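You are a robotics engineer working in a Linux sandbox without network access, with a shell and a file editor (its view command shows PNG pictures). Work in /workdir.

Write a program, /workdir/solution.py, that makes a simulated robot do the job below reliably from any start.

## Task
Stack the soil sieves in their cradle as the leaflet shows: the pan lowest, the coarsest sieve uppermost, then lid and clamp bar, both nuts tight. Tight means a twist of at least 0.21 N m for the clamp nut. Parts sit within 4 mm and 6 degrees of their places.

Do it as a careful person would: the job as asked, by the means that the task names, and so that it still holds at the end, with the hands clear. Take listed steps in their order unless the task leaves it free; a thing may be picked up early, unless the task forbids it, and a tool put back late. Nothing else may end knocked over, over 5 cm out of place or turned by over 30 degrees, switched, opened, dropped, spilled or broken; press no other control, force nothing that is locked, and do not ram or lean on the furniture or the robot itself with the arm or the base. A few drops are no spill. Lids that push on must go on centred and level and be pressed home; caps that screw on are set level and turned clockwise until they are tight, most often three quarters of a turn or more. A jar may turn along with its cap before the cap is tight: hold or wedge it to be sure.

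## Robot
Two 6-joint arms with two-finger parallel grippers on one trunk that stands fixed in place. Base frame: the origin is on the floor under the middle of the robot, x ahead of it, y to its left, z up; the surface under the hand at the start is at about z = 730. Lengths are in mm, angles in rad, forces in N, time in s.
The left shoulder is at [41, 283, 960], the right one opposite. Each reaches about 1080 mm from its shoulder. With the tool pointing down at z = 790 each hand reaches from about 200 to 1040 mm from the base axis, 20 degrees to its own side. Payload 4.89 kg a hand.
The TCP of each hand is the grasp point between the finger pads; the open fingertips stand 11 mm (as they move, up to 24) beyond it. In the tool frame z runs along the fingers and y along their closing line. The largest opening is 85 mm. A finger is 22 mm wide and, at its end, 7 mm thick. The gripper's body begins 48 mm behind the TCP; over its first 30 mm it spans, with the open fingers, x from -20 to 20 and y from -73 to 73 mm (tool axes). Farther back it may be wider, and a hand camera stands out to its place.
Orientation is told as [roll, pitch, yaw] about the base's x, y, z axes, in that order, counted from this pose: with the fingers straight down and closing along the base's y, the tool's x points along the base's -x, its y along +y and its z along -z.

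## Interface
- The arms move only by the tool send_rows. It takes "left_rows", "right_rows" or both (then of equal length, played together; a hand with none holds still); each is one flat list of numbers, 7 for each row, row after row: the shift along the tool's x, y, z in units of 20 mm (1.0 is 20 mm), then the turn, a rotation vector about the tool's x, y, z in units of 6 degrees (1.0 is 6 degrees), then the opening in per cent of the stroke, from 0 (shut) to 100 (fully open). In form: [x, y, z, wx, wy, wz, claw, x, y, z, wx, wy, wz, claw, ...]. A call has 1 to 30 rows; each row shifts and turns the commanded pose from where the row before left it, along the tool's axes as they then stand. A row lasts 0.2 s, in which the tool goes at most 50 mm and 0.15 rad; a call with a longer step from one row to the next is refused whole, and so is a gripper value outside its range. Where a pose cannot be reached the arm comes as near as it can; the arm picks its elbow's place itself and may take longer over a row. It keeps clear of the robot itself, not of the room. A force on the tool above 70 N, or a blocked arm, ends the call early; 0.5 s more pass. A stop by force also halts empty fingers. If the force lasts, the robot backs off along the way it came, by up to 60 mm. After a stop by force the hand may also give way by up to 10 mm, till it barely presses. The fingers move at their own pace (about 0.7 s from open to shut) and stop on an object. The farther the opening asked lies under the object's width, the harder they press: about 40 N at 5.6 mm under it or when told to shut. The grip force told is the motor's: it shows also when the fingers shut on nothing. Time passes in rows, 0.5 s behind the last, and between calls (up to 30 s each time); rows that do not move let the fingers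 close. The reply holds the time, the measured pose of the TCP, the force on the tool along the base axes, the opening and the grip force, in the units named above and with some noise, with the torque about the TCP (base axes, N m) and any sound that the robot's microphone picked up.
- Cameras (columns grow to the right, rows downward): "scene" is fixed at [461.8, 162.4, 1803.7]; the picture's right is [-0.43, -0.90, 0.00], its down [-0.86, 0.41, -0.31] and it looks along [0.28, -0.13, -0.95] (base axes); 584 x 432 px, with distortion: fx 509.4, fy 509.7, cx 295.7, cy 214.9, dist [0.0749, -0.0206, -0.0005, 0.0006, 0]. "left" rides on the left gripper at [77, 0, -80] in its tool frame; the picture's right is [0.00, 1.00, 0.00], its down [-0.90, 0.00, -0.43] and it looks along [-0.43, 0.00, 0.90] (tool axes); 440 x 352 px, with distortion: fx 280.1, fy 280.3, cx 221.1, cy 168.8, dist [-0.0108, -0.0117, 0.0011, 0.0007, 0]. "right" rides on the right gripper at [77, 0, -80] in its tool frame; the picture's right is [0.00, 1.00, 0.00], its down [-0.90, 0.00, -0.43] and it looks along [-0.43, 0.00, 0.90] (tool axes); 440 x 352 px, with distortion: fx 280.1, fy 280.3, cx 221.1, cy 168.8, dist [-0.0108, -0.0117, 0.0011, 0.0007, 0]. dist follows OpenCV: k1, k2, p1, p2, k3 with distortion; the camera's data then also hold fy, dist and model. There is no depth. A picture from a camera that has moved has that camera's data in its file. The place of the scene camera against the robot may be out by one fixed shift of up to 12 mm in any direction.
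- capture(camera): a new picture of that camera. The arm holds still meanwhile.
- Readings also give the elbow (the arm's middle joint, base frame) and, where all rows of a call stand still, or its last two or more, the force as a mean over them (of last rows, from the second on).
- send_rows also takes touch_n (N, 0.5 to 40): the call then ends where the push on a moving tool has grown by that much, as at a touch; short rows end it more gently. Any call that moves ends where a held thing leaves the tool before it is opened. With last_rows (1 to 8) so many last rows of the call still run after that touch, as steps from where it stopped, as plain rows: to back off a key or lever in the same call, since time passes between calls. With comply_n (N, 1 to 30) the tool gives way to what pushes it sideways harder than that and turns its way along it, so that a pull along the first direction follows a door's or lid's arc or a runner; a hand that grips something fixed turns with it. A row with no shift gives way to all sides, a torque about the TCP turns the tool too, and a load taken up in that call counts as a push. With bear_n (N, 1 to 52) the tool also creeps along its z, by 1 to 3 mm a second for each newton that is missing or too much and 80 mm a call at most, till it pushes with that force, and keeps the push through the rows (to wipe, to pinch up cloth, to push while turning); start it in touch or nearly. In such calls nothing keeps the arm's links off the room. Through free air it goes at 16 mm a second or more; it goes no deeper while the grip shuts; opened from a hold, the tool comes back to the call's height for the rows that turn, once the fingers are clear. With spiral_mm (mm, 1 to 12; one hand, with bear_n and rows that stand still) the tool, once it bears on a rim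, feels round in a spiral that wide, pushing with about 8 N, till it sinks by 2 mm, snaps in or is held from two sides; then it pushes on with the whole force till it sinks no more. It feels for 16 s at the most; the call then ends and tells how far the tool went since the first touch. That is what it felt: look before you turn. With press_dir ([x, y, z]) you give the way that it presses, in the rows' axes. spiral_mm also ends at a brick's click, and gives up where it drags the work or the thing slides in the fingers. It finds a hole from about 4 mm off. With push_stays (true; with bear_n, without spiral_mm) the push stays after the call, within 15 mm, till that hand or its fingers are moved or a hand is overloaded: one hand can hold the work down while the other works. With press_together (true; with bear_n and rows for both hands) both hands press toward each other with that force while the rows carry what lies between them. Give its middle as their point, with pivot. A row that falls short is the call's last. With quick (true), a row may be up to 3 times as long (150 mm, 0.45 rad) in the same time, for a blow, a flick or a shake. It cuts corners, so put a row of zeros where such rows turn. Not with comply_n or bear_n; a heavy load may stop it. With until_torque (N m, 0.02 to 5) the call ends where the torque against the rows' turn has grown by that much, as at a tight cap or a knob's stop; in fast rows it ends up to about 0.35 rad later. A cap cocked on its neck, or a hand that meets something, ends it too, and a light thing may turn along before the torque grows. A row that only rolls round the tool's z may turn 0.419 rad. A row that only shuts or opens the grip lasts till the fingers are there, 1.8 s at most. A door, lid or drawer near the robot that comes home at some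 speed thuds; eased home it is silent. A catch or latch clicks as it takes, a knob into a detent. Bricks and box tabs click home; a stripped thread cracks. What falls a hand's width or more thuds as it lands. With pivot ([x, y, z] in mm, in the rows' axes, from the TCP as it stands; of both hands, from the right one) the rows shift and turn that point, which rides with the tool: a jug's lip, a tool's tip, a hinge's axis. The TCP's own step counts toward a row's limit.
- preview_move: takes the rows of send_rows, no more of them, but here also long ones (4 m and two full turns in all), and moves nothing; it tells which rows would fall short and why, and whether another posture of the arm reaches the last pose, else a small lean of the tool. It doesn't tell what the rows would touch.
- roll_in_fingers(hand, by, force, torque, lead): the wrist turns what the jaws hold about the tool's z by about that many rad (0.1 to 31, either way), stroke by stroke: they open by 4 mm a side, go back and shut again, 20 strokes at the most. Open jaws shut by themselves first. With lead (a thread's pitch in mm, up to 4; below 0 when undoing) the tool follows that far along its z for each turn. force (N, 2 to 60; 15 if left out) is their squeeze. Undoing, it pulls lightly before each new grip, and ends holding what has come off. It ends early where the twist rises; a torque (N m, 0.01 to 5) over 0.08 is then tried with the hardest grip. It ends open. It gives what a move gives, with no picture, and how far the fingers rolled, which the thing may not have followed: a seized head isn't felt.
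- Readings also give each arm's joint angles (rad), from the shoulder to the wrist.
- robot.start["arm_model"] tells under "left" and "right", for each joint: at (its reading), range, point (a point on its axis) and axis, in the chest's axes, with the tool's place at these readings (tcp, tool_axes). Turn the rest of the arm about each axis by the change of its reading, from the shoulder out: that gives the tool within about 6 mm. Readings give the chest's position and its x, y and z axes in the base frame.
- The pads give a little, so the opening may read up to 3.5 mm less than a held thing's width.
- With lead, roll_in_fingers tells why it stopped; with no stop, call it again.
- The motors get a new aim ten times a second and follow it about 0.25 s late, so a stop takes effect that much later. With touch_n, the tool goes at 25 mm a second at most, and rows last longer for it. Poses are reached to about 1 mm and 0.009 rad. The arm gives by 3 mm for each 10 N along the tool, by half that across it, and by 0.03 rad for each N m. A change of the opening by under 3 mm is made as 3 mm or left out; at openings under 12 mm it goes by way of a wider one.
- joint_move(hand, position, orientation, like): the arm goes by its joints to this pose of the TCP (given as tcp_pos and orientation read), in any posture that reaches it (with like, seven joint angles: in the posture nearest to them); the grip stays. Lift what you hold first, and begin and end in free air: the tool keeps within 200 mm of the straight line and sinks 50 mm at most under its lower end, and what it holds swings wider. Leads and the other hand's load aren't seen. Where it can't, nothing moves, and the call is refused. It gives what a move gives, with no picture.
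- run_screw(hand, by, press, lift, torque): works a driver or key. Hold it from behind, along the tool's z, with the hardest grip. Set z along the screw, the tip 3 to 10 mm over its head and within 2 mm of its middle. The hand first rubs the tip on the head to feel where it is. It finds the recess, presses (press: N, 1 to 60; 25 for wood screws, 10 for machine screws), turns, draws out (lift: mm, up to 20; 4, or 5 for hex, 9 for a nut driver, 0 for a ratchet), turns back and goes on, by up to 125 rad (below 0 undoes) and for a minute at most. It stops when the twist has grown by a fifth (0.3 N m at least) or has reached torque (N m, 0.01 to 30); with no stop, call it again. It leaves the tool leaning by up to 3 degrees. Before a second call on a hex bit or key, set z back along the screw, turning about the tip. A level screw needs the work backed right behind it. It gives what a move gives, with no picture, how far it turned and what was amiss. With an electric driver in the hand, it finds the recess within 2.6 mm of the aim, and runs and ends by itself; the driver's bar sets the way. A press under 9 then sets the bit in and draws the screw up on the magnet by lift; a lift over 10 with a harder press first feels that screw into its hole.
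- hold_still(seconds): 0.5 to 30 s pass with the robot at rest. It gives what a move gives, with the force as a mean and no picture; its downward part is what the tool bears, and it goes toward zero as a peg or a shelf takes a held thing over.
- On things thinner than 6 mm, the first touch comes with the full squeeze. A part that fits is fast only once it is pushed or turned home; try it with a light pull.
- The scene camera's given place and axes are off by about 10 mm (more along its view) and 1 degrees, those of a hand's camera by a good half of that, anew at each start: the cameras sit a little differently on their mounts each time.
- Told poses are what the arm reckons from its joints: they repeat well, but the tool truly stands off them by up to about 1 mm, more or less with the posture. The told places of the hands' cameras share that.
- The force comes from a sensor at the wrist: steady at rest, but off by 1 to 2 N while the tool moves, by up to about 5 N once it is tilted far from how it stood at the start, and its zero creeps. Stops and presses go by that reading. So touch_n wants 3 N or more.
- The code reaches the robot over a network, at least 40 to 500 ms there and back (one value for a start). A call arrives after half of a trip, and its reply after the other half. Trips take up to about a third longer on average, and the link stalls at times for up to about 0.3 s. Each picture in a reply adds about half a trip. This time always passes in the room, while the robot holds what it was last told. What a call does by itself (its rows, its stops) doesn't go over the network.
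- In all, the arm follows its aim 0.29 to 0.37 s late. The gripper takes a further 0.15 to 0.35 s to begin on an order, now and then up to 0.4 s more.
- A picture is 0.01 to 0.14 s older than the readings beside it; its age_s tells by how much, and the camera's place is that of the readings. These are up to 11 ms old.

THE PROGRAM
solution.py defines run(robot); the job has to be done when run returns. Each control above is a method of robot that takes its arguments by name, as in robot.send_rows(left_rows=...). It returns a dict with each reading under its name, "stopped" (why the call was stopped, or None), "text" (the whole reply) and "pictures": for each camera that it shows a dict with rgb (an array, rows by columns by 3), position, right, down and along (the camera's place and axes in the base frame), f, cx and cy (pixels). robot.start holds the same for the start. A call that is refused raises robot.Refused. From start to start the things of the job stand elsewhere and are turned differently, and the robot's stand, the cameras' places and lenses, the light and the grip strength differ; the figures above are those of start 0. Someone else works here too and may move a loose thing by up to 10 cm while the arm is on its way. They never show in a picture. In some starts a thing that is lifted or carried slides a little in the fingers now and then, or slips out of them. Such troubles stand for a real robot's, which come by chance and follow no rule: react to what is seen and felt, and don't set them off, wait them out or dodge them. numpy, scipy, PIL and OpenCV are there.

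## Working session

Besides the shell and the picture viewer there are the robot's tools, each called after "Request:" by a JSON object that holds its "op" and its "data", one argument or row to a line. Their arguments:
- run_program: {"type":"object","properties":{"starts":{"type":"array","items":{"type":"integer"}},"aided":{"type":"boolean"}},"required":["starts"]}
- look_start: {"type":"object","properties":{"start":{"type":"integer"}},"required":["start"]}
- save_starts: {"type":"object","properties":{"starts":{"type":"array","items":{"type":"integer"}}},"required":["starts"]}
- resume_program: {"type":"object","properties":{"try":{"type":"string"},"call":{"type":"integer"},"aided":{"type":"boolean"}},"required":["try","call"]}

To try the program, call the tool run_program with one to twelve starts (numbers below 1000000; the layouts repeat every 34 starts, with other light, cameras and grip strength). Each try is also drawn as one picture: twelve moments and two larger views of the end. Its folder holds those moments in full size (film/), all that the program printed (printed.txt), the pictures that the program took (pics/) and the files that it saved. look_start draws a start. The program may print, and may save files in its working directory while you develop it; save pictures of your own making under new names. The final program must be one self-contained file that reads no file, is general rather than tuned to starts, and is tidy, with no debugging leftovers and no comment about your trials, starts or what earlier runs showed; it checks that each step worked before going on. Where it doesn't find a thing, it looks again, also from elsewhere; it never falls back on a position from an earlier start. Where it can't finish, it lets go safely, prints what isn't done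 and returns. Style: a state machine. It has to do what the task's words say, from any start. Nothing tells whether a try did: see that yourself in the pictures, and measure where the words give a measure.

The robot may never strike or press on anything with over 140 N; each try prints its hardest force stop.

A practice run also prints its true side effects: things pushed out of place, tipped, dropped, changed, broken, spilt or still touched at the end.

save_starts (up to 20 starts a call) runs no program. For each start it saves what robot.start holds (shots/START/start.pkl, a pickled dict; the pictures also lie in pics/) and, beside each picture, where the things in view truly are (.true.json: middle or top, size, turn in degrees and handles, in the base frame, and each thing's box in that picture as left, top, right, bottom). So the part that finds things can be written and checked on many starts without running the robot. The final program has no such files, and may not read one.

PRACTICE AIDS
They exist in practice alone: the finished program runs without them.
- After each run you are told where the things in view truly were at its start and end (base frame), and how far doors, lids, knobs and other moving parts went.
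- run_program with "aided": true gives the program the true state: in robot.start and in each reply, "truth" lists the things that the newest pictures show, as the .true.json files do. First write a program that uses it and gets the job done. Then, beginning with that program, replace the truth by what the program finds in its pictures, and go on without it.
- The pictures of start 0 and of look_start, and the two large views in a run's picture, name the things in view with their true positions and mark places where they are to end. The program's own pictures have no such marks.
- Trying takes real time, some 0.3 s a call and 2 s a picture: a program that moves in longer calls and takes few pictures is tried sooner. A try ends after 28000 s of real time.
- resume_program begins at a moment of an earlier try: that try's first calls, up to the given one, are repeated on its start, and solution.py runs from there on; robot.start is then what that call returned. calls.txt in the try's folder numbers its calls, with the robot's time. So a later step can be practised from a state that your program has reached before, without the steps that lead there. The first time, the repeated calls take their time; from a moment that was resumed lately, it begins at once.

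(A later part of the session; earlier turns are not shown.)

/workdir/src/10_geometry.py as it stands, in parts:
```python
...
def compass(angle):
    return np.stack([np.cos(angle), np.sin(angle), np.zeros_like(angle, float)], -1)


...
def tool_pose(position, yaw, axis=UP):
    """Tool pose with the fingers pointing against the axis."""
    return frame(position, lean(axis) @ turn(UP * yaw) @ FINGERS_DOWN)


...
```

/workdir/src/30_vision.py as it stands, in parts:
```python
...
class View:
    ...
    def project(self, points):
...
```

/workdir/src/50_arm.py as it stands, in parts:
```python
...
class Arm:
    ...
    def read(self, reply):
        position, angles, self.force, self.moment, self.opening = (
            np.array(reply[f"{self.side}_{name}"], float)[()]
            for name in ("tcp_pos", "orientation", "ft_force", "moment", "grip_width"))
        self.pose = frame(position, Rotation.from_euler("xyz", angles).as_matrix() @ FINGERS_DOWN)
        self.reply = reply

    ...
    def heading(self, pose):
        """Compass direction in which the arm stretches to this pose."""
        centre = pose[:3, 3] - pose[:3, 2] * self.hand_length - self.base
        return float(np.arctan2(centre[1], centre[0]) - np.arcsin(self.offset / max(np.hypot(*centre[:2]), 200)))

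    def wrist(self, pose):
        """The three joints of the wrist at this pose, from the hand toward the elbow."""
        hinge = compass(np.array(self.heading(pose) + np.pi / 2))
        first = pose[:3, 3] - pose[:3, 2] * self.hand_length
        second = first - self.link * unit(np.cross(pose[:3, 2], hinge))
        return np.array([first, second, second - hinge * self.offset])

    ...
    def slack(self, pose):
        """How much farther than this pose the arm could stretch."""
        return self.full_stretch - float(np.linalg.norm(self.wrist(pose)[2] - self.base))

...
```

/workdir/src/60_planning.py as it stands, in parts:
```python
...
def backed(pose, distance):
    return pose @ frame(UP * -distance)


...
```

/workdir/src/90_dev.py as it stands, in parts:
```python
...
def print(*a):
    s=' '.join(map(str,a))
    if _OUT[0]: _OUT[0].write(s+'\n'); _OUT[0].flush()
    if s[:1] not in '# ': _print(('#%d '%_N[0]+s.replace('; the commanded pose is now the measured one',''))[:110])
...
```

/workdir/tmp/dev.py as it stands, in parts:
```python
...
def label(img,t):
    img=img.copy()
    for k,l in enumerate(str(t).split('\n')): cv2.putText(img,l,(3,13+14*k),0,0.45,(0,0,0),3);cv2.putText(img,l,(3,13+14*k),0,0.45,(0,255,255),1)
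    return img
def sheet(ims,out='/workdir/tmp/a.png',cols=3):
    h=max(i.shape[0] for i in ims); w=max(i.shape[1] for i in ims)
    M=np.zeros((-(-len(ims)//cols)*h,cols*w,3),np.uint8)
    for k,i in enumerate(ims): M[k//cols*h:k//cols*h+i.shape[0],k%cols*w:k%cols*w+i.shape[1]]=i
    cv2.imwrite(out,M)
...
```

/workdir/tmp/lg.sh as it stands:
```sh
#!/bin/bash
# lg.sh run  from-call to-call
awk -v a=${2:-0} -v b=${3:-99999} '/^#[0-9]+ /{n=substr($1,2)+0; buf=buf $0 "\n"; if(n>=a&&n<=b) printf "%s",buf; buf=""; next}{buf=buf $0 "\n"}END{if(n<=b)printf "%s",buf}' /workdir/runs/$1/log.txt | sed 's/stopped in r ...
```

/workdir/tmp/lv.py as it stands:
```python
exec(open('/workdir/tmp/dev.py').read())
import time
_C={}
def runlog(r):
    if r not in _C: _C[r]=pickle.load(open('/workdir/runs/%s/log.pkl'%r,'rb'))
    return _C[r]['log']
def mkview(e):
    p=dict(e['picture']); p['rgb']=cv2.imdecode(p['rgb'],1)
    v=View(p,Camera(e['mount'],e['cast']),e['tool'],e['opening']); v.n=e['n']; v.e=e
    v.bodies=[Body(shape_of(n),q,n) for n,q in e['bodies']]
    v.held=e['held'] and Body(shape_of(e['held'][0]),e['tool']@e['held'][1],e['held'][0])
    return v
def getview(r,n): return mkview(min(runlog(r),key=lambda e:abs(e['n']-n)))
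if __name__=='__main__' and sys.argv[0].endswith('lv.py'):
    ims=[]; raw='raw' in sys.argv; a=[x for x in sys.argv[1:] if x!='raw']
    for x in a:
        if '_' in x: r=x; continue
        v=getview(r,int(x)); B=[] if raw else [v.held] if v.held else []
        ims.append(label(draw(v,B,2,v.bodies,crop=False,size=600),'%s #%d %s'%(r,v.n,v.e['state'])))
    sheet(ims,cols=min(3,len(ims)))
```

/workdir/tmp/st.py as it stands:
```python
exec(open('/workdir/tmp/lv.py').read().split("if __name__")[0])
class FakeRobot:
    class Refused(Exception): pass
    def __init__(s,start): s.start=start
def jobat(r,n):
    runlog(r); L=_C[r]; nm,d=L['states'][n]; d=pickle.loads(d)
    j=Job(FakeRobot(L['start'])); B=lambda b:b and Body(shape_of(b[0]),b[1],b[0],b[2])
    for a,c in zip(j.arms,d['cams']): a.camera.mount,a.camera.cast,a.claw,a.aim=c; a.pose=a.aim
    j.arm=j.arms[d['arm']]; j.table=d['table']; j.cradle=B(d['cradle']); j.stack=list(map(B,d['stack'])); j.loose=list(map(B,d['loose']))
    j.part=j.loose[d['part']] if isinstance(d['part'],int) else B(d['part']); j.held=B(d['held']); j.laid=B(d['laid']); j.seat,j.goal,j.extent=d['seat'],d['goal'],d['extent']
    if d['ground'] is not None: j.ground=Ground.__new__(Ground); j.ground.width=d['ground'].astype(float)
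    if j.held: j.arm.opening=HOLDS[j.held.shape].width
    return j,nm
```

Request:
{"op": "run_program", "data": {
  "starts": [3,5,10,14]
}}

```text
start 3: the program ran to its end; ended at 421 s after 245 calls; force stops 0; side effects: none; picture: runs/020_start3/film.png
truly, at the start (base frame, mm): sieve cradle middle [763.0, -48.0, 827.0], turned 139.0 degrees; sieve pan middle [820.0, 274.0, 749.0], turned -94.0 degrees; yellow soil sieve middle [723.0, -240.0, 751.0], turned 147.0 degrees; blue soil sieve middle [811.0, 159.0, 752.0], turned -108.0 degrees; red soil sieve middle [908.0, -477.0, 752.0], turned 92.0 degrees; green soil sieve middle [675.0, 331.0, 752.0], turned -125.0 degrees; orange soil sieve middle [929.0, -232.0, 750.0], turned 95.0 degrees; purple soil sieve middle [683.0, 155.0, 752.0], turned -75.0 degrees; sieve lid middle [688.0, -429.0, 752.0], turned 94.0 degrees; clamp bar middle [913.0, 302.0, 747.0], turned -86.0 degrees; clamp nut middle [911.0, -360.0, 746.0], turned -75.0 degrees; clamp nut middle [830.0, -322.0, 746.0], turned -93.0 degrees; sieve board middle [795.0, 218.0, 737.0], turned -94.0 degrees
truly, at the end (base frame, mm): sieve cradle middle [763.0, -48.0, 827.0], turned 140.0 degrees; sieve pan middle [762.0, -47.0, 753.0], turned -130.0 degrees; yellow soil sieve middle [760.0, -54.0, 775.0], turned 154.0 degrees; blue soil sieve middle [810.0, 158.0, 752.0], turned -110.0 degrees; red soil sieve middle [908.0, -477.0, 752.0], turned 92.0 degrees; green soil sieve middle [675.0, 331.0, 752.0], turned -125.0 degrees; orange soil sieve middle [929.0, -232.0, 750.0], turned 95.0 degrees; purple soil sieve middle [683.0, 155.0, 752.0], turned -75.0 degrees; sieve lid middle [688.0, -429.0, 752.0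], turned 94.0 degrees; clamp bar middle [913.0, 302.0, 747.0], turned -86.0 degrees; clamp nut middle [911.0, -360.0, 746.0], turned -75.0 degrees; clamp nut middle [830.0, -322.0, 746.0], turned -93.0 degrees; clamp board middle [814.0, -364.0, 734.0], turned -89.0 degrees
#83 CARRY: DROP pan at [800. 160. 217.], cradle [763. -48.]
#153 CARRY: DROP yellow sieve at [763. -48. 168.], cradle [763. -48.]
#243 giving up: no progress in SURVEY
#245 not done: pan, yellow sieve, blue sieve, red sieve, green sieve, orange sieve, purple sieve, lid, bar, nu

start 5: the program ran to its end; ended at 1894 s after 994 calls; force stops 0; side effects: none; picture: runs/020_start5/film.png
truly, at the start (base frame, mm): sieve cradle middle [780.0, 39.0, 827.0], turned -114.0 degrees; sieve pan middle [813.0, 370.0, 749.0], turned -87.0 degrees; yellow soil sieve middle [709.0, -200.0, 752.0], turned -41.0 degrees; blue soil sieve middle [863.0, 232.0, 752.0], turned 123.0 degrees; red soil sieve middle [918.0, -429.0, 750.0], turned -76.0 degrees; green soil sieve middle [700.0, 391.0, 752.0], turned 95.0 degrees; orange soil sieve middle [838.0, -170.0, 750.0], turned 127.0 degrees; purple soil sieve middle [703.0, 249.0, 752.0], turned -90.0 degrees; sieve lid middle [688.0, -396.0, 752.0], turned 31.0 degrees; clamp bar middle [951.0, 412.0, 743.0], turned 167.0 degrees; clamp nut middle [859.0, -281.0, 746.0], turned -91.0 degrees; clamp nut middle [809.0, -353.0, 746.0], turned 135.0 degrees; clamp board middle [800.0, -300.0, 734.0], turned -90.0 degrees; sieve board middle [796.0, 311.0, 737.0], turned -87.0 degrees
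truly, at the end (base frame, mm): sieve cradle middle [761.0, -16.0, 827.0], turned -109.0 degrees; sieve pan middle [761.0, -15.0, 753.0], turned -142.0 degrees; yellow soil sieve middle [760.0, -15.0, 772.0], turned -39.0 degrees; blue soil sieve middle [760.0, -16.0, 794.0], turned 67.0 degrees; red soil sieve middle [760.0, -15.0, 816.0], turned 54.0 degrees; green soil sieve middle [761.0, -15.0, 837.0], turned 88.0 degrees; orange soil sieve middle [760.0, -16.0, 859.0], turned 128.0 degrees; purple soil sieve middle [760.0, -16.0, 881.0], turned -159.0 degrees; sieve lid middle [760.0, -16.0, 904.0], turned 62.0 degrees; clamp bar middle [761.0, -16.0, 906.0], turned 70.0 degrees; clamp nut middle [739.0, -78.0, 921.0], turned 56.0 degrees; clamp nut middle [973.0, -106.0, 745.0], turned 1.0 degrees; sieve board middle [796.0, 311.0, 737.0], turned -87.0 degrees; clamp board middle [800.0, -300.0, 734.0], turned -90.0 degrees
#133 CARRY: DROP pan at [771.  57. 217.], cradle [761. -15.]
#226 CARRY: DROP yellow sieve at [ 710. -200.  215.], cradle [761. -15.]
#294 CARRY: DROP blue sieve at [845. 187. 215.], cradle [761. -15.]
#363 CARRY: DROP red sieve at [ 814. -152.  217.], cradle [761. -15.]
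#430 CARRY: DROP green sieve at [746.  80. 215.], cradle [761. -15.]
#536 CARRY: DROP orange sieve at [ 839. -161.  130.], cradle [761. -15.]
#605 CARRY: DROP purple sieve at [704. 249. 141.], cradle [761. -15.]
#670 CARRY: DROP lid at [ 707. -301.  217.], cradle [762. -15.]
#736 CARRY: DROP bar at [856. 230. 222.], cradle [761. -15.]
#805 CARRY: DROP nut at [ 800. -180.  217.], cradle [762. -15.]
#885 CARRY: DROP nut at [ 794. -118.  217.], cradle [762. -15.]
#992 giving up: no progress in SURVEY
#994 not done: nut, tightening

start 10: the program ran to its end; ended at 1502 s after 850 calls; force stops 0; side effects: sieves lid on the floor; picture: runs/020_start10/film.png
truly, at the start (base frame, mm): sieve cradle middle [742.0, -82.0, 827.0], turned -142.0 degrees; sieve pan middle [844.0, 306.0, 749.0], turned 158.0 degrees; yellow soil sieve middle [953.0, -407.0, 752.0], turned 122.0 degrees; blue soil sieve middle [837.0, 122.0, 752.0], turned 83.0 degrees; red soil sieve middle [824.0, -435.0, 752.0], turned -90.0 degrees; green soil sieve middle [733.0, 302.0, 752.0], turned 176.0 degrees; orange soil sieve middle [798.0, -302.0, 752.0], turned 167.0 degrees; purple soil sieve middle [690.0, 144.0, 752.0], turned 91.0 degrees; sieve lid middle [668.0, -364.0, 752.0], turned -79.0 degrees; clamp bar middle [923.0, 229.0, 751.0], turned -96.0 degrees; clamp nut middle [952.0, -295.0, 746.0], turned 123.0 degrees; clamp nut middle [907.0, -522.0, 738.0], turned 8.0 degrees; sieve board middle [804.0, 241.0, 737.0], turned -96.0 degrees; clamp board middle [809.0, -375.0, 734.0], turned -95.0 degrees
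truly, at the end (base frame, mm): sieve cradle middle [742.0, -82.0, 827.0], turned -142.0 degrees; sieve pan middle [742.0, -82.0, 753.0], turned -144.0 degrees; yellow soil sieve middle [743.0, -82.0, 772.0], turned -61.0 degrees; blue soil sieve middle [743.0, -82.0, 794.0], turned 102.0 degrees; red soil sieve middle [743.0, -81.0, 816.0], turned -85.0 degrees; green soil sieve middle [742.0, -81.0, 838.0], turned -90.0 degrees; orange soil sieve middle [742.0, -81.0, 860.0], turned 73.0 degrees; purple soil sieve middle [742.0, -81.0, 882.0], turned 87.0 degrees; clamp bar middle [923.0, 229.0, 751.0], turned -96.0 degrees; clamp nut middle [952.0, -295.0, 746.0], turned 123.0 degrees; clamp nut middle [907.0, -522.0, 738.0], turned 8.0 degrees; clamp board middle [809.0, -375.0, 734.0], turned -95.0 degrees
#85 CARRY: DROP pan at [766.  10. 217.], cradle [742. -81.]
#180 CARRY: DROP yellow sieve at [742. -81. 191.], cradle [742. -81.]
#294 CARRY: DROP blue sieve at [772. -19. 215.], cradle [742. -82.]
#397 CARRY: DROP red sieve at [ 824. -434.  191.], cradle [742. -81.]
#469 CARRY: DROP green sieve at [738.  86. 215.], cradle [742. -82.]
#555 CARRY: DROP orange sieve at [ 746. -128.  215.], cradle [742. -81.]
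#666 CARRY: DROP purple sieve at [683. 148. 166.], cradle [742. -82.]
#730 CARRY: DROP lid at [ 668. -363.  217.], cradle [742. -81.]
#848 giving up: no progress in SURVEY
#850 not done: lid, bar, nut, nut, tightening

start 14: the program ran to its end; ended at 755 s after 433 calls; force stops 0; side effects: none; picture: runs/020_start14/film.png
truly, at the start (base frame, mm): sieve cradle middle [883.0, -64.0, 827.0], turned 104.0 degrees; sieve pan middle [869.0, 329.0, 749.0], turned -128.0 degrees; yellow soil sieve middle [677.0, -305.0, 752.0], turned 90.0 degrees; blue soil sieve middle [807.0, 202.0, 752.0], turned 76.0 degrees; red soil sieve middle [798.0, -513.0, 752.0], turned 143.0 degrees; green soil sieve middle [705.0, 289.0, 752.0], turned -79.0 degrees; orange soil sieve middle [795.0, -302.0, 752.0], turned -170.0 degrees; purple soil sieve middle [693.0, 174.0, 752.0], turned -99.0 degrees; sieve lid middle [666.0, -472.0, 752.0], turned 177.0 degrees; clamp bar middle [899.0, 170.0, 751.0], turned -104.0 degrees; clamp nut middle [791.0, -382.0, 746.0], turned 34.0 degrees; clamp nut middle [893.0, -512.0, 746.0], turned -102.0 degrees; sieve board middle [793.0, 222.0, 737.0], turned -96.0 degrees; clamp board middle [800.0, -411.0, 734.0], turned -84.0 degrees
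truly, at the end (base frame, mm): sieve cradle middle [812.0, -23.0, 827.0], turned 115.0 degrees; sieve pan middle [813.0, -23.0, 753.0], turned -120.0 degrees; yellow soil sieve middle [812.0, -23.0, 772.0], turned 43.0 degrees; blue soil sieve middle [861.0, 117.0, 764.0], turned -138.0 degrees; red soil sieve middle [798.0, -513.0, 752.0], turned 143.0 degrees; green soil sieve middle [705.0, 289.0, 752.0], turned -79.0 degrees; orange soil sieve middle [795.0, -302.0, 752.0], turned -170.0 degrees; purple soil sieve middle [693.0, 174.0, 752.0], turned -99.0 degrees; sieve lid middle [666.0, -472.0, 752.0], turned 177.0 degrees; clamp bar middle [900.0, 169.0, 751.0], turned -103.0 degrees; clamp nut middle [791.0, -382.0, 746.0], turned 34.0 degrees; clamp nut middle [893.0, -512.0, 746.0], turned -102.0 degrees; clamp board middle [800.0, -411.0, 734.0], turned -84.0 degrees
#179 CARRY: DROP pan at [824.  73. 217.], cradle [812. -22.]
#276 CARRY: DROP yellow sieve at [ 718. -218.  215.], cradle [812. -22.]
#344 CARRY: DROP blue sieve at [808. -21. 215.], cradle [812. -22.]
#431 giving up: no progress in SURVEY
#433 not done: blue sieve, red sieve, green sieve, orange sieve, purple sieve, lid, bar, nut, nut, tightening
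```

```bash
cd /workdir; for r in 3 5 10 14; do echo "== $r"; grep -E -A9 "DROP" runs/020_start$r/log.txt | grep -E "DROP|seen|search ->|check ->" | cut -c1-110 | sed 's/search -> CHOOSE.*/search/; s/ cradle.*//' | awk '/DROP/{printf "\n%s |",$0; n=0; next} n<3{gsub(/ +/," "); printf " %s |",$0; n++}'; echo; done; tmp/lg.sh 020_start3 150 245 | cut -c1-150
```

```text
== 3

CARRY: DROP pan at [800. 160. 217.], | #85 t160 c2 l search |  seen pan: [818.7 233.2 752.7] t21.0 y0 m0.80 (2 views) |  seen pan: [818.6 233. 752.8] t21.3 y-1 m0.76 (3 views) |
CARRY: DROP yellow sieve at [763. -48. 168.], |  seen yellow sieve: [760.2 -57.5 762.3] t19.6 y141 m0.94 (3 views) | #155 t276 c1 l check -> CHOOSE | #171 t296 c0 r search |
== 5

CARRY: DROP pan at [771.  57. 217.], |  seen pan: NO [141, 144, 147] | #135 t266 c1 r check -> CHOOSE |  seen pan: [778.6 101.5 736.4] t10.0 y-0 m0.74 (1 views) |
CARRY: DROP yellow sieve at [ 710. -200.  215.], | #228 t433 c1 r search |  seen yellow sieve: [ 713.1 -197. 738.1] t0.4 y0 m0.93 (2 views) |  seen yellow sieve: [ 713.1 -197. 738.1] t0.1 y0 m0.93 (3 views) |
CARRY: DROP blue sieve at [845. 187. 215.], | #296 t548 c1 l search |  seen blue sieve: [862.4 232.8 738.4] t0.1 y0 m0.90 (2 views) |  seen blue sieve: [862.4 232.8 738.4] t0.1 y0 m0.91 (3 views) |
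CARRY: DROP red sieve at [ 814. -152.  217.], | #365 t666 c1 r search |  seen red sieve: [ 828.9 -228.5 750. ] t20.4 y-0 m0.89 (2 views) |  seen red sieve: [ 828.7 -228.4 749.9] t20.4 y1 m0.84 (3 views) |
CARRY: DROP green sieve at [746.  80. 215.], |  seen green sieve: NO [438, 441, 444] | #432 t795 c1 r check -> CHOOSE |  seen red sieve: [760.8 -14.6 802.6] t0.1 y101 m0.93 (3 views) |
CARRY: DROP orange sieve at [ 839. -161.  130.], | #538 t984 c1 r search |  seen orange sieve: [ 840.1 -129.8 729.9] t0.4 y0 m0.90 (2 views) |  seen orange sieve: [ 840.1 -129.8 729.9] t0.2 y0 m0.89 (3 views) |
CARRY: DROP purple sieve at [704. 249. 141.], | #607 t1097 c1 l search |  seen purple sieve: [702.6 249.3 738.1] t0.2 y-0 m0.86 (2 views) |  seen purple sieve: [702.7 249.2 738.2] t0.0 y-0 m0.82 (3 views) |
CARRY: DROP lid at [ 707. -301.  217.], | #672 t1210 c3 r search |  seen lid: [ 697.9 -353.6 738.3] t0.1 y-0 m0.72 (2 views) |  seen lid: [ 697.8 -353.6 738.2] t0.2 y-0 m0.71 (3 views) |
CARRY: DROP bar at [856. 230. 222.], | #738 t1326 c9 l search |  seen bar: [855.4 288.8 738.2] t1.4 y80 m0.89 (2 views) |  seen bar: [855.2 288.9 738.5] t0.8 y80 m0.85 (3 views) |
CARRY: DROP nut at [ 800. -180.  217.], | #807 t1458 c2 r search |  seen nut: [ 825. -241.1 738. ] t1.3 y-0 m0.85 (2 views) |  seen nut: [ 824.8 -241.3 738.1] t1.6 y-0 m0.85 (3 views) |
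CARRY: DROP nut at [ 794. -118.  217.], | #887 t1732 c1 r search |  seen nut: [739.5 -77.5 913.2] t1.2 y16 m0.74 (3 views) | #923 t1795 c1 r check -> CHOOSE |
== 10

CARRY: DROP pan at [766.  10. 217.], |  seen pan: NO [92, 95, 99] | #87 t175 c1 r check -> CHOOSE |  seen pan: [783.3 64.5 729.9] t0.7 y0 m0.73 (2 views) |
CARRY: DROP yellow sieve at [742. -81. 191.], |  seen yellow sieve: NO [189, 192, 195] | #182 t356 c1 l check -> CHOOSE |  seen pan: [742.4 -81. 742.2] t0.3 y93 m0.76 (3 views) |
CARRY: DROP blue sieve at [772. -19. 215.], |  seen blue sieve: NO [302, 305, 308] | #296 t567 c1 r check -> CHOOSE |  seen yellow sieve: [743. -81.8 758.8] t0.2 y68 m0.92 (3 views) |
CARRY: DROP red sieve at [ 824. -434.  191.], | #399 t749 c1 r search |  seen red sieve: [ 824. -433.5 738.2] t0.2 y-0 m0.95 (2 views) |  seen red sieve: [ 824. -433.6 738.2] t0.1 y-0 m0.93 (3 views) |
CARRY: DROP green sieve at [738.  86. 215.], | #471 t865 c1 l search |  seen green sieve: [744.8 79.3 730.3] t0.3 y-0 m0.87 (2 views) |  seen green sieve: [744.8 79.3 730.1] t0.2 y0 m0.85 (3 views) |
CARRY: DROP orange sieve at [ 746. -128.  215.], |  seen orange sieve: NO [563, 566, 569] | #557 t1008 c1 l check -> CHOOSE |  seen green sieve: [742. -79.7 824.5] t0.4 y3 m0.87 (3 views) |
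CARRY: DROP purple sieve at [683. 148. 166.], | #668 t1193 c1 l search |  seen purple sieve: [683.5 132.8 738.3] t0.2 y-0 m0.86 (2 views) |  seen purple sieve: [683.5 133. 738.2] t0.3 y-0 m0.82 (3 views) |
CARRY: DROP lid at [ 668. -363.  217.], | #732 t1296 c1 r search |  seen purple sieve: [742. -80.4 868.1] t0.6 y13 m0.85 (3 views) | #764 t1366 c1 l check -> CHOOSE |
== 14

CARRY: DROP pan at [824.  73. 217.], |  seen pan: NO [188, 191, 194] | #181 t316 c1 r check -> CHOOSE |  seen pan: [826. 123.3 737.8] t0.0 y-0 m0.75 (2 views) |
CARRY: DROP yellow sieve at [ 718. -218.  215.], | #278 t481 c1 r search |  seen yellow sieve: [ 635.1 -166. 730.4] t0.3 y0 m0.96 (2 views) |  seen yellow sieve: [ 635.2 -166.1 730.4] t0.1 y0 m0.95 (3 views) |
CARRY: DROP blue sieve at [808. -21. 215.], |  seen blue sieve: NO [353, 356, 359] | #346 t605 c1 r check -> CHOOSE |  seen yellow sieve: [811.9 -22.4 758.2] t0.3 y-30 m0.92 (3 views) |
 ~ ['heard: thud']
CARRY: DROP yellow sieve at [763. -48. 168.], cradle [763. -48.]
#153 t258 c0 r recover -> CHECK 
 seen yellow sieve: [760.2 -57.5 762.3] t19.6 y141 m0.94 (3 views)
#155 t276 c1 l check -> CHOOSE cradle [764. -47.3 730. ] t0.0 y140 m0.88
#168 t263 c0 r choose -> INSPECT ======== yellow sieve
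#170 t283 c0 r inspect -> SEARCH 
#171 t296 c0 r search -> CHOOSE ora(929,-228)0.87 red(907,-476)0.87 gre(676,332)0.87 blu(812,159)0.82 pur(683,155)0.87 bar(914,303)0.93 lid(688,-428)0
#180 t296 c0 r choose -> SURVEY 
#180 t325 c1 l survey -> TAKE_STOCK 
#205 t325 c21 l take_stock -> CHECK gre(676,332)0.87 ora(929,-228)0.86 red(907,-476)0.86 blu(810,159)0.81 pur(683,156)0.87 bar(913,304)0.93 lid(688,-4
 seen pan: NO [209, 212, 215]
#205 t359 c1 l check -> CHOOSE cradle [763.9 -47.4 730. ] t0.0 y140 m0.87
#215 t359 c0 l choose -> SURVEY 
#215 t393 c1 l survey -> TAKE_STOCK 
#243 t393 c24 l take_stock -> CHOOSE red(908,-476)0.89 gre(676,332)0.86 ora(930,-228)0.85 blu(811,159)0.85 pur(685,156)0.82 bar(913,303)0.92 lid(688,-
#243 t393 c0 l choose -> SURVEY 
giving up: no progress in SURVEY
#243 t421 c0 l finish -> END 
not done: pan, yellow sieve, blue sieve, red sieve, green sieve, orange sieve, purple sieve, lid, bar, nut, nut, tightening
```

```bash
cd /workdir; tmp/lg.sh 020_start14 344 433 | cut -c1-130;  tmp/lg.sh 020_start5 885 930 | cut -c1-130; python3 tmp/lv.py raw 020_start3 162 165 174 020_start14 353 356 380 020_start5 890 893 905
```

```text
 ~ ['heard: thud']
CARRY: DROP blue sieve at [808. -21. 215.], cradle [812. -22.]
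#344 t584 c0 l recover -> CHECK 
 seen blue sieve: NO [353, 356, 359]
#346 t605 c1 r check -> CHOOSE cradle [812.1 -22.2 730. ] t0.0 y115 m0.90
#359 t605 c0 r choose -> SURVEY 
#359 t641 c1 l survey -> TAKE_STOCK 
#384 t641 c25 l take_stock -> CHECK ora(795,-301)0.92 red(798,-513)0.91 gre(704,289)0.88 pur(693,174)0.82 lid(666,-471)0.75 bar(89
 seen yellow sieve: [811.9 -22.4 758.2] t0.3 y-30 m0.92 (3 views)
#384 t680 c1 l check -> CHOOSE cradle [812.1 -22.3 730. ] t0.0 y115 m0.89
#393 t680 c0 l choose -> SURVEY 
#393 t714 c1 l survey -> TAKE_STOCK 
#421 t714 c21 l take_stock -> CHECK ora(795,-300)0.92 gre(705,289)0.87 red(797,-512)0.94 pur(692,174)0.85 lid(666,-470)0.78 bar(89
 seen yellow sieve: [812.2 -22.4 758.1] t0.3 y-30 m0.91 (3 views)
#421 t749 c1 l check -> CHOOSE cradle [812.4 -22.3 730. ] t0.0 y115 m0.88
#431 t749 c0 l choose -> SURVEY 
giving up: no progress in SURVEY
#431 t755 c0 l finish -> END 
not done: blue sieve, red sieve, green sieve, orange sieve, purple sieve, lid, bar, nut, nut, tightening
 ~ ['heard: thud']
CARRY: DROP nut at [ 794. -118. 217.], cradle [762. -15.]
#885 t1717 c0 r recover -> SEARCH 
#887 t1732 c1 r search -> CHOOSE 
#898 t1732 c0 r choose -> SURVEY 
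#898 t1767 c1 l survey -> TAKE_STOCK 
#923 t1767 c9 l take_stock -> CHECK nut(1027,-23)0.55
 seen nut: [739.5 -77.5 913.2] t1.2 y16 m0.74 (3 views)
#923 t1795 c1 r check -> CHOOSE cradle [761.7 -15. 730. ] t0.0 y71 m0.87
```

View /workdir/tmp/a.png

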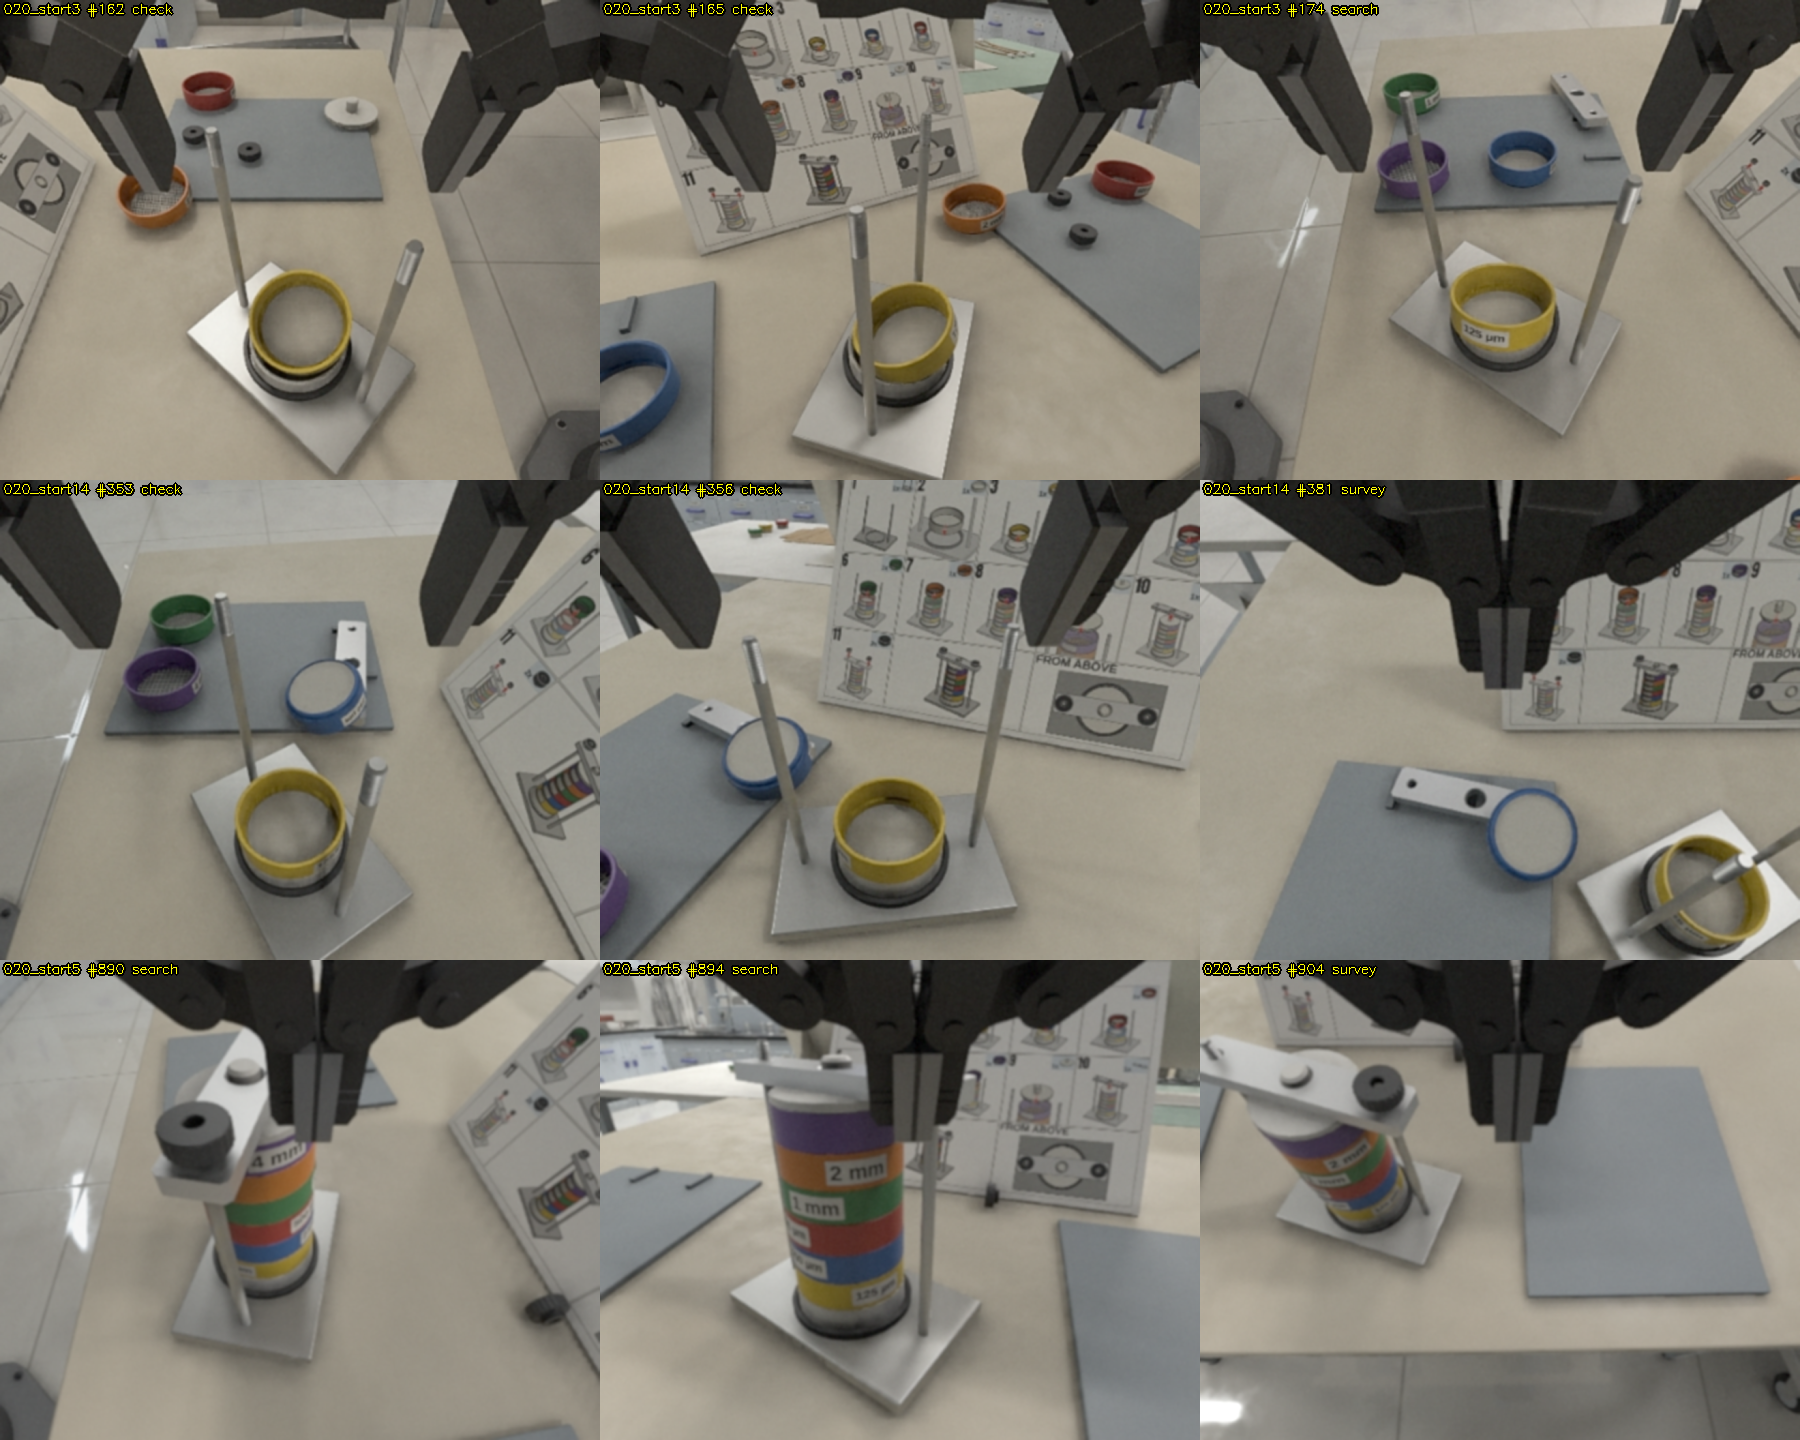

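```bash
cd /workdir; cat > tmp/c15.py <<'E'
exec(open('/workdir/tmp/st.py').read())
j,nm=jobat('020_start14',346)
for a in j.arms: print(a.side,a.hand_length,a.link,a.offset,a.full_stretch,a.base)
m=j.robot.start['arm_model']['left']; print(np.array(m['range']), m['at'])
for x,a in product((620,660,700),(45,55,65)):
    g,t=j.arms; b=np.radians(180+a)*1
    along=compass(np.array(b))   # giver points this way
    offer=tool_pose(np.array((x,0,1060))-10*along,0,-along); take=tool_pose(np.array((x,0,1060))+20*along,0,along)
    hs=lambda arm,p: np.degrees(np.arccos(abs(p[:3,2]@compass(np.array(arm.heading(p)+np.pi/2)))))
    print(x,a,'giver slack %.0f/%.0f sing %.0f'%(g.slack(offer),g.slack(backed(offer,30)),hs(g,offer)),g.wrist(offer)[2],'taker slack %.0f sing %.0f/%.0f'%(t.slack(take),hs(t,take),hs(t,backed(take,70))),t.wrist(backed(take,70))[2])
E
python3 tmp/c15.py; grep -n "is SIEVE\|is NUT\|is BAR\|is CRADLE\|(SIEVE\|(BAR\|\[SIEVE\|SIEVE:" src/[1-7]*.py | cut -c1-150
```

```text
left 242.08000082584266 99.97512669117779 -134.0206320456 817.065734187497 [ 60.1 420.  960. ]
right 241.9795354047589 99.94444805100466 134.0471824543684 816.9949756046285 [  60.1 -420.   960. ]
[[-2.967  2.967]
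 [-1.658  1.955]
 [ 0.     0.   ]
 [ 0.035  2.862]
 [-1.152  4.765]
 [-2.967  2.967]
 [-3.054  3.054]] [0.01134, 0.17, 0.0, 1.73364, 1.90346, 1.5708, 0.01134]
620 45 giver slack 26/13 sing 37 [ 817.359  310.898 1159.975] taker slack 396 sing 59/54 [ 405.491 -367.256  960.056]
620 55 giver slack 66/56 sing 29 [ 779.458  339.685 1159.975] taker slack 379 sing 45/37 [ 434.629 -405.894  960.056]
620 65 giver slack 108/103 sing 20 [ 737.96   361.995 1159.975] taker slack 351 sing 31/23 [ 474.908 -434.837  960.056]
660 45 giver slack -11/-25 sing 37 [ 856.418  311.031 1159.975] taker slack 360 sing 58/53 [ 443.426 -367.555  960.056]
660 55 giver slack 28/18 sing 29 [ 818.683  339.769 1159.975] taker slack 341 sing 44/37 [ 474.143 -405.911  960.056]
660 65 giver slack 70/65 sing 20 [ 777.327  362.047 1159.975] taker slack 312 sing 31/23 [ 515.329 -434.852  960.056]
700 45 giver slack -49/-63 sing 38 [ 895.563  311.145 1159.975] taker slack 323 sing 57/52 [ 481.733 -367.776  960.056]
700 55 giver slack -9/-20 sing 29 [ 857.984  339.841 1159.975] taker slack 303 sing 43/37 [ 513.742 -405.924  960.056]
700 65 giver slack 32/26 sing 21 [ 816.76   362.092 1159.975] taker slack 273 sing 30/23 [ 555.681 -434.863  960.056]
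src/40_finding.py:43:    stuff = {SIEVE: [PAINT], NUT: [DARK, DIM], PAN: [SHADE]}.get(shape, [PALE])
src/40_finding.py:45:    if shape is SIEVE:
src/40_finding.py:48:    if shape is NUT:
src/40_finding.py:102:            slant = 1e-3 if shape is CRADLE else 0.15
src/40_finding.py:125:    for rank in ([SIEVE], [BAR, PAN, LID], [NUT]):
src/40_finding.py:167:    if shape is CRADLE:
src/40_finding.py:171:    slants = [np.zeros(3), *(compass(np.arange(6) * np.pi / 3) * (0.6 if shape is NUT else 0.22))]
src/40_finding.py:172:    if shape is BAR:
src/60_planning.py:22:HOLDS = {PAN: Hold(80, 85, 16, 7, 7.5, 170, 22, 10), SIEVE: Hold(80, 85, 18, 8, 8.5, 170, 22, 10),
src/70_job.py:148:        nuts = [body for body in (*self.stack, self.laid) if body and body.shape is NUT]
src/70_job.py:158:            spots = [(*post, 0) for post in POSTS] if part.shape is NUT else [(0, 0, 0)]
src/70_job.py:369:            return State.RAKE if self.part.shape is BAR else State.SEARCH
src/70_job.py:382:        skew = abs(self.held.pose[1, 2]) * (found.shape is BAR)
src/70_job.py:422:        nests = self.stack and self.held.shape in (SIEVE, LID)
src/70_job.py:429:        if self.held.shape not in (BAR, NUT):
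src/70_job.py:462:        return State.SCREW if self.laid.shape is NUT else State.CHECK
src/70_job.py:554:            if off < 3 and found.pose[2, 3] < height + 2 and (found.shape is NUT or tilt_of(found.pose) < 0.06):
src/70_job.py:557:            elif found.shape is NUT and off < 3:
```

```bash
cd /workdir; cat > tmp/c16.py <<'E'
exec(open('/workdir/tmp/st.py').read())
ims=[]
for r,ns,P in (('020_start14',(353,356,359,378,381,390),(861,117,764)),('020_start5',(890,894,897),(973,-106,745))):
    for n in ns:
        v=getview(r,n); c=v.project(np.array(P,float)); h=int(60*280/np.linalg.norm(v.eye-P))
        img=(np.clip(v.rgb/255,0,1)**.7*255).astype(np.uint8)[:,:,::-1]
        ims.append(label(cv2.rotate(cv2.resize(cv2.getRectSubPix(img,(2*h,2*h),tuple(map(float,c))),(400,400),interpolation=cv2.INTER_CUBIC),cv2.ROTATE_180),v.n))
sheet(ims,cols=3)
E
python3 tmp/c16.py
```

```text
(no output)
```

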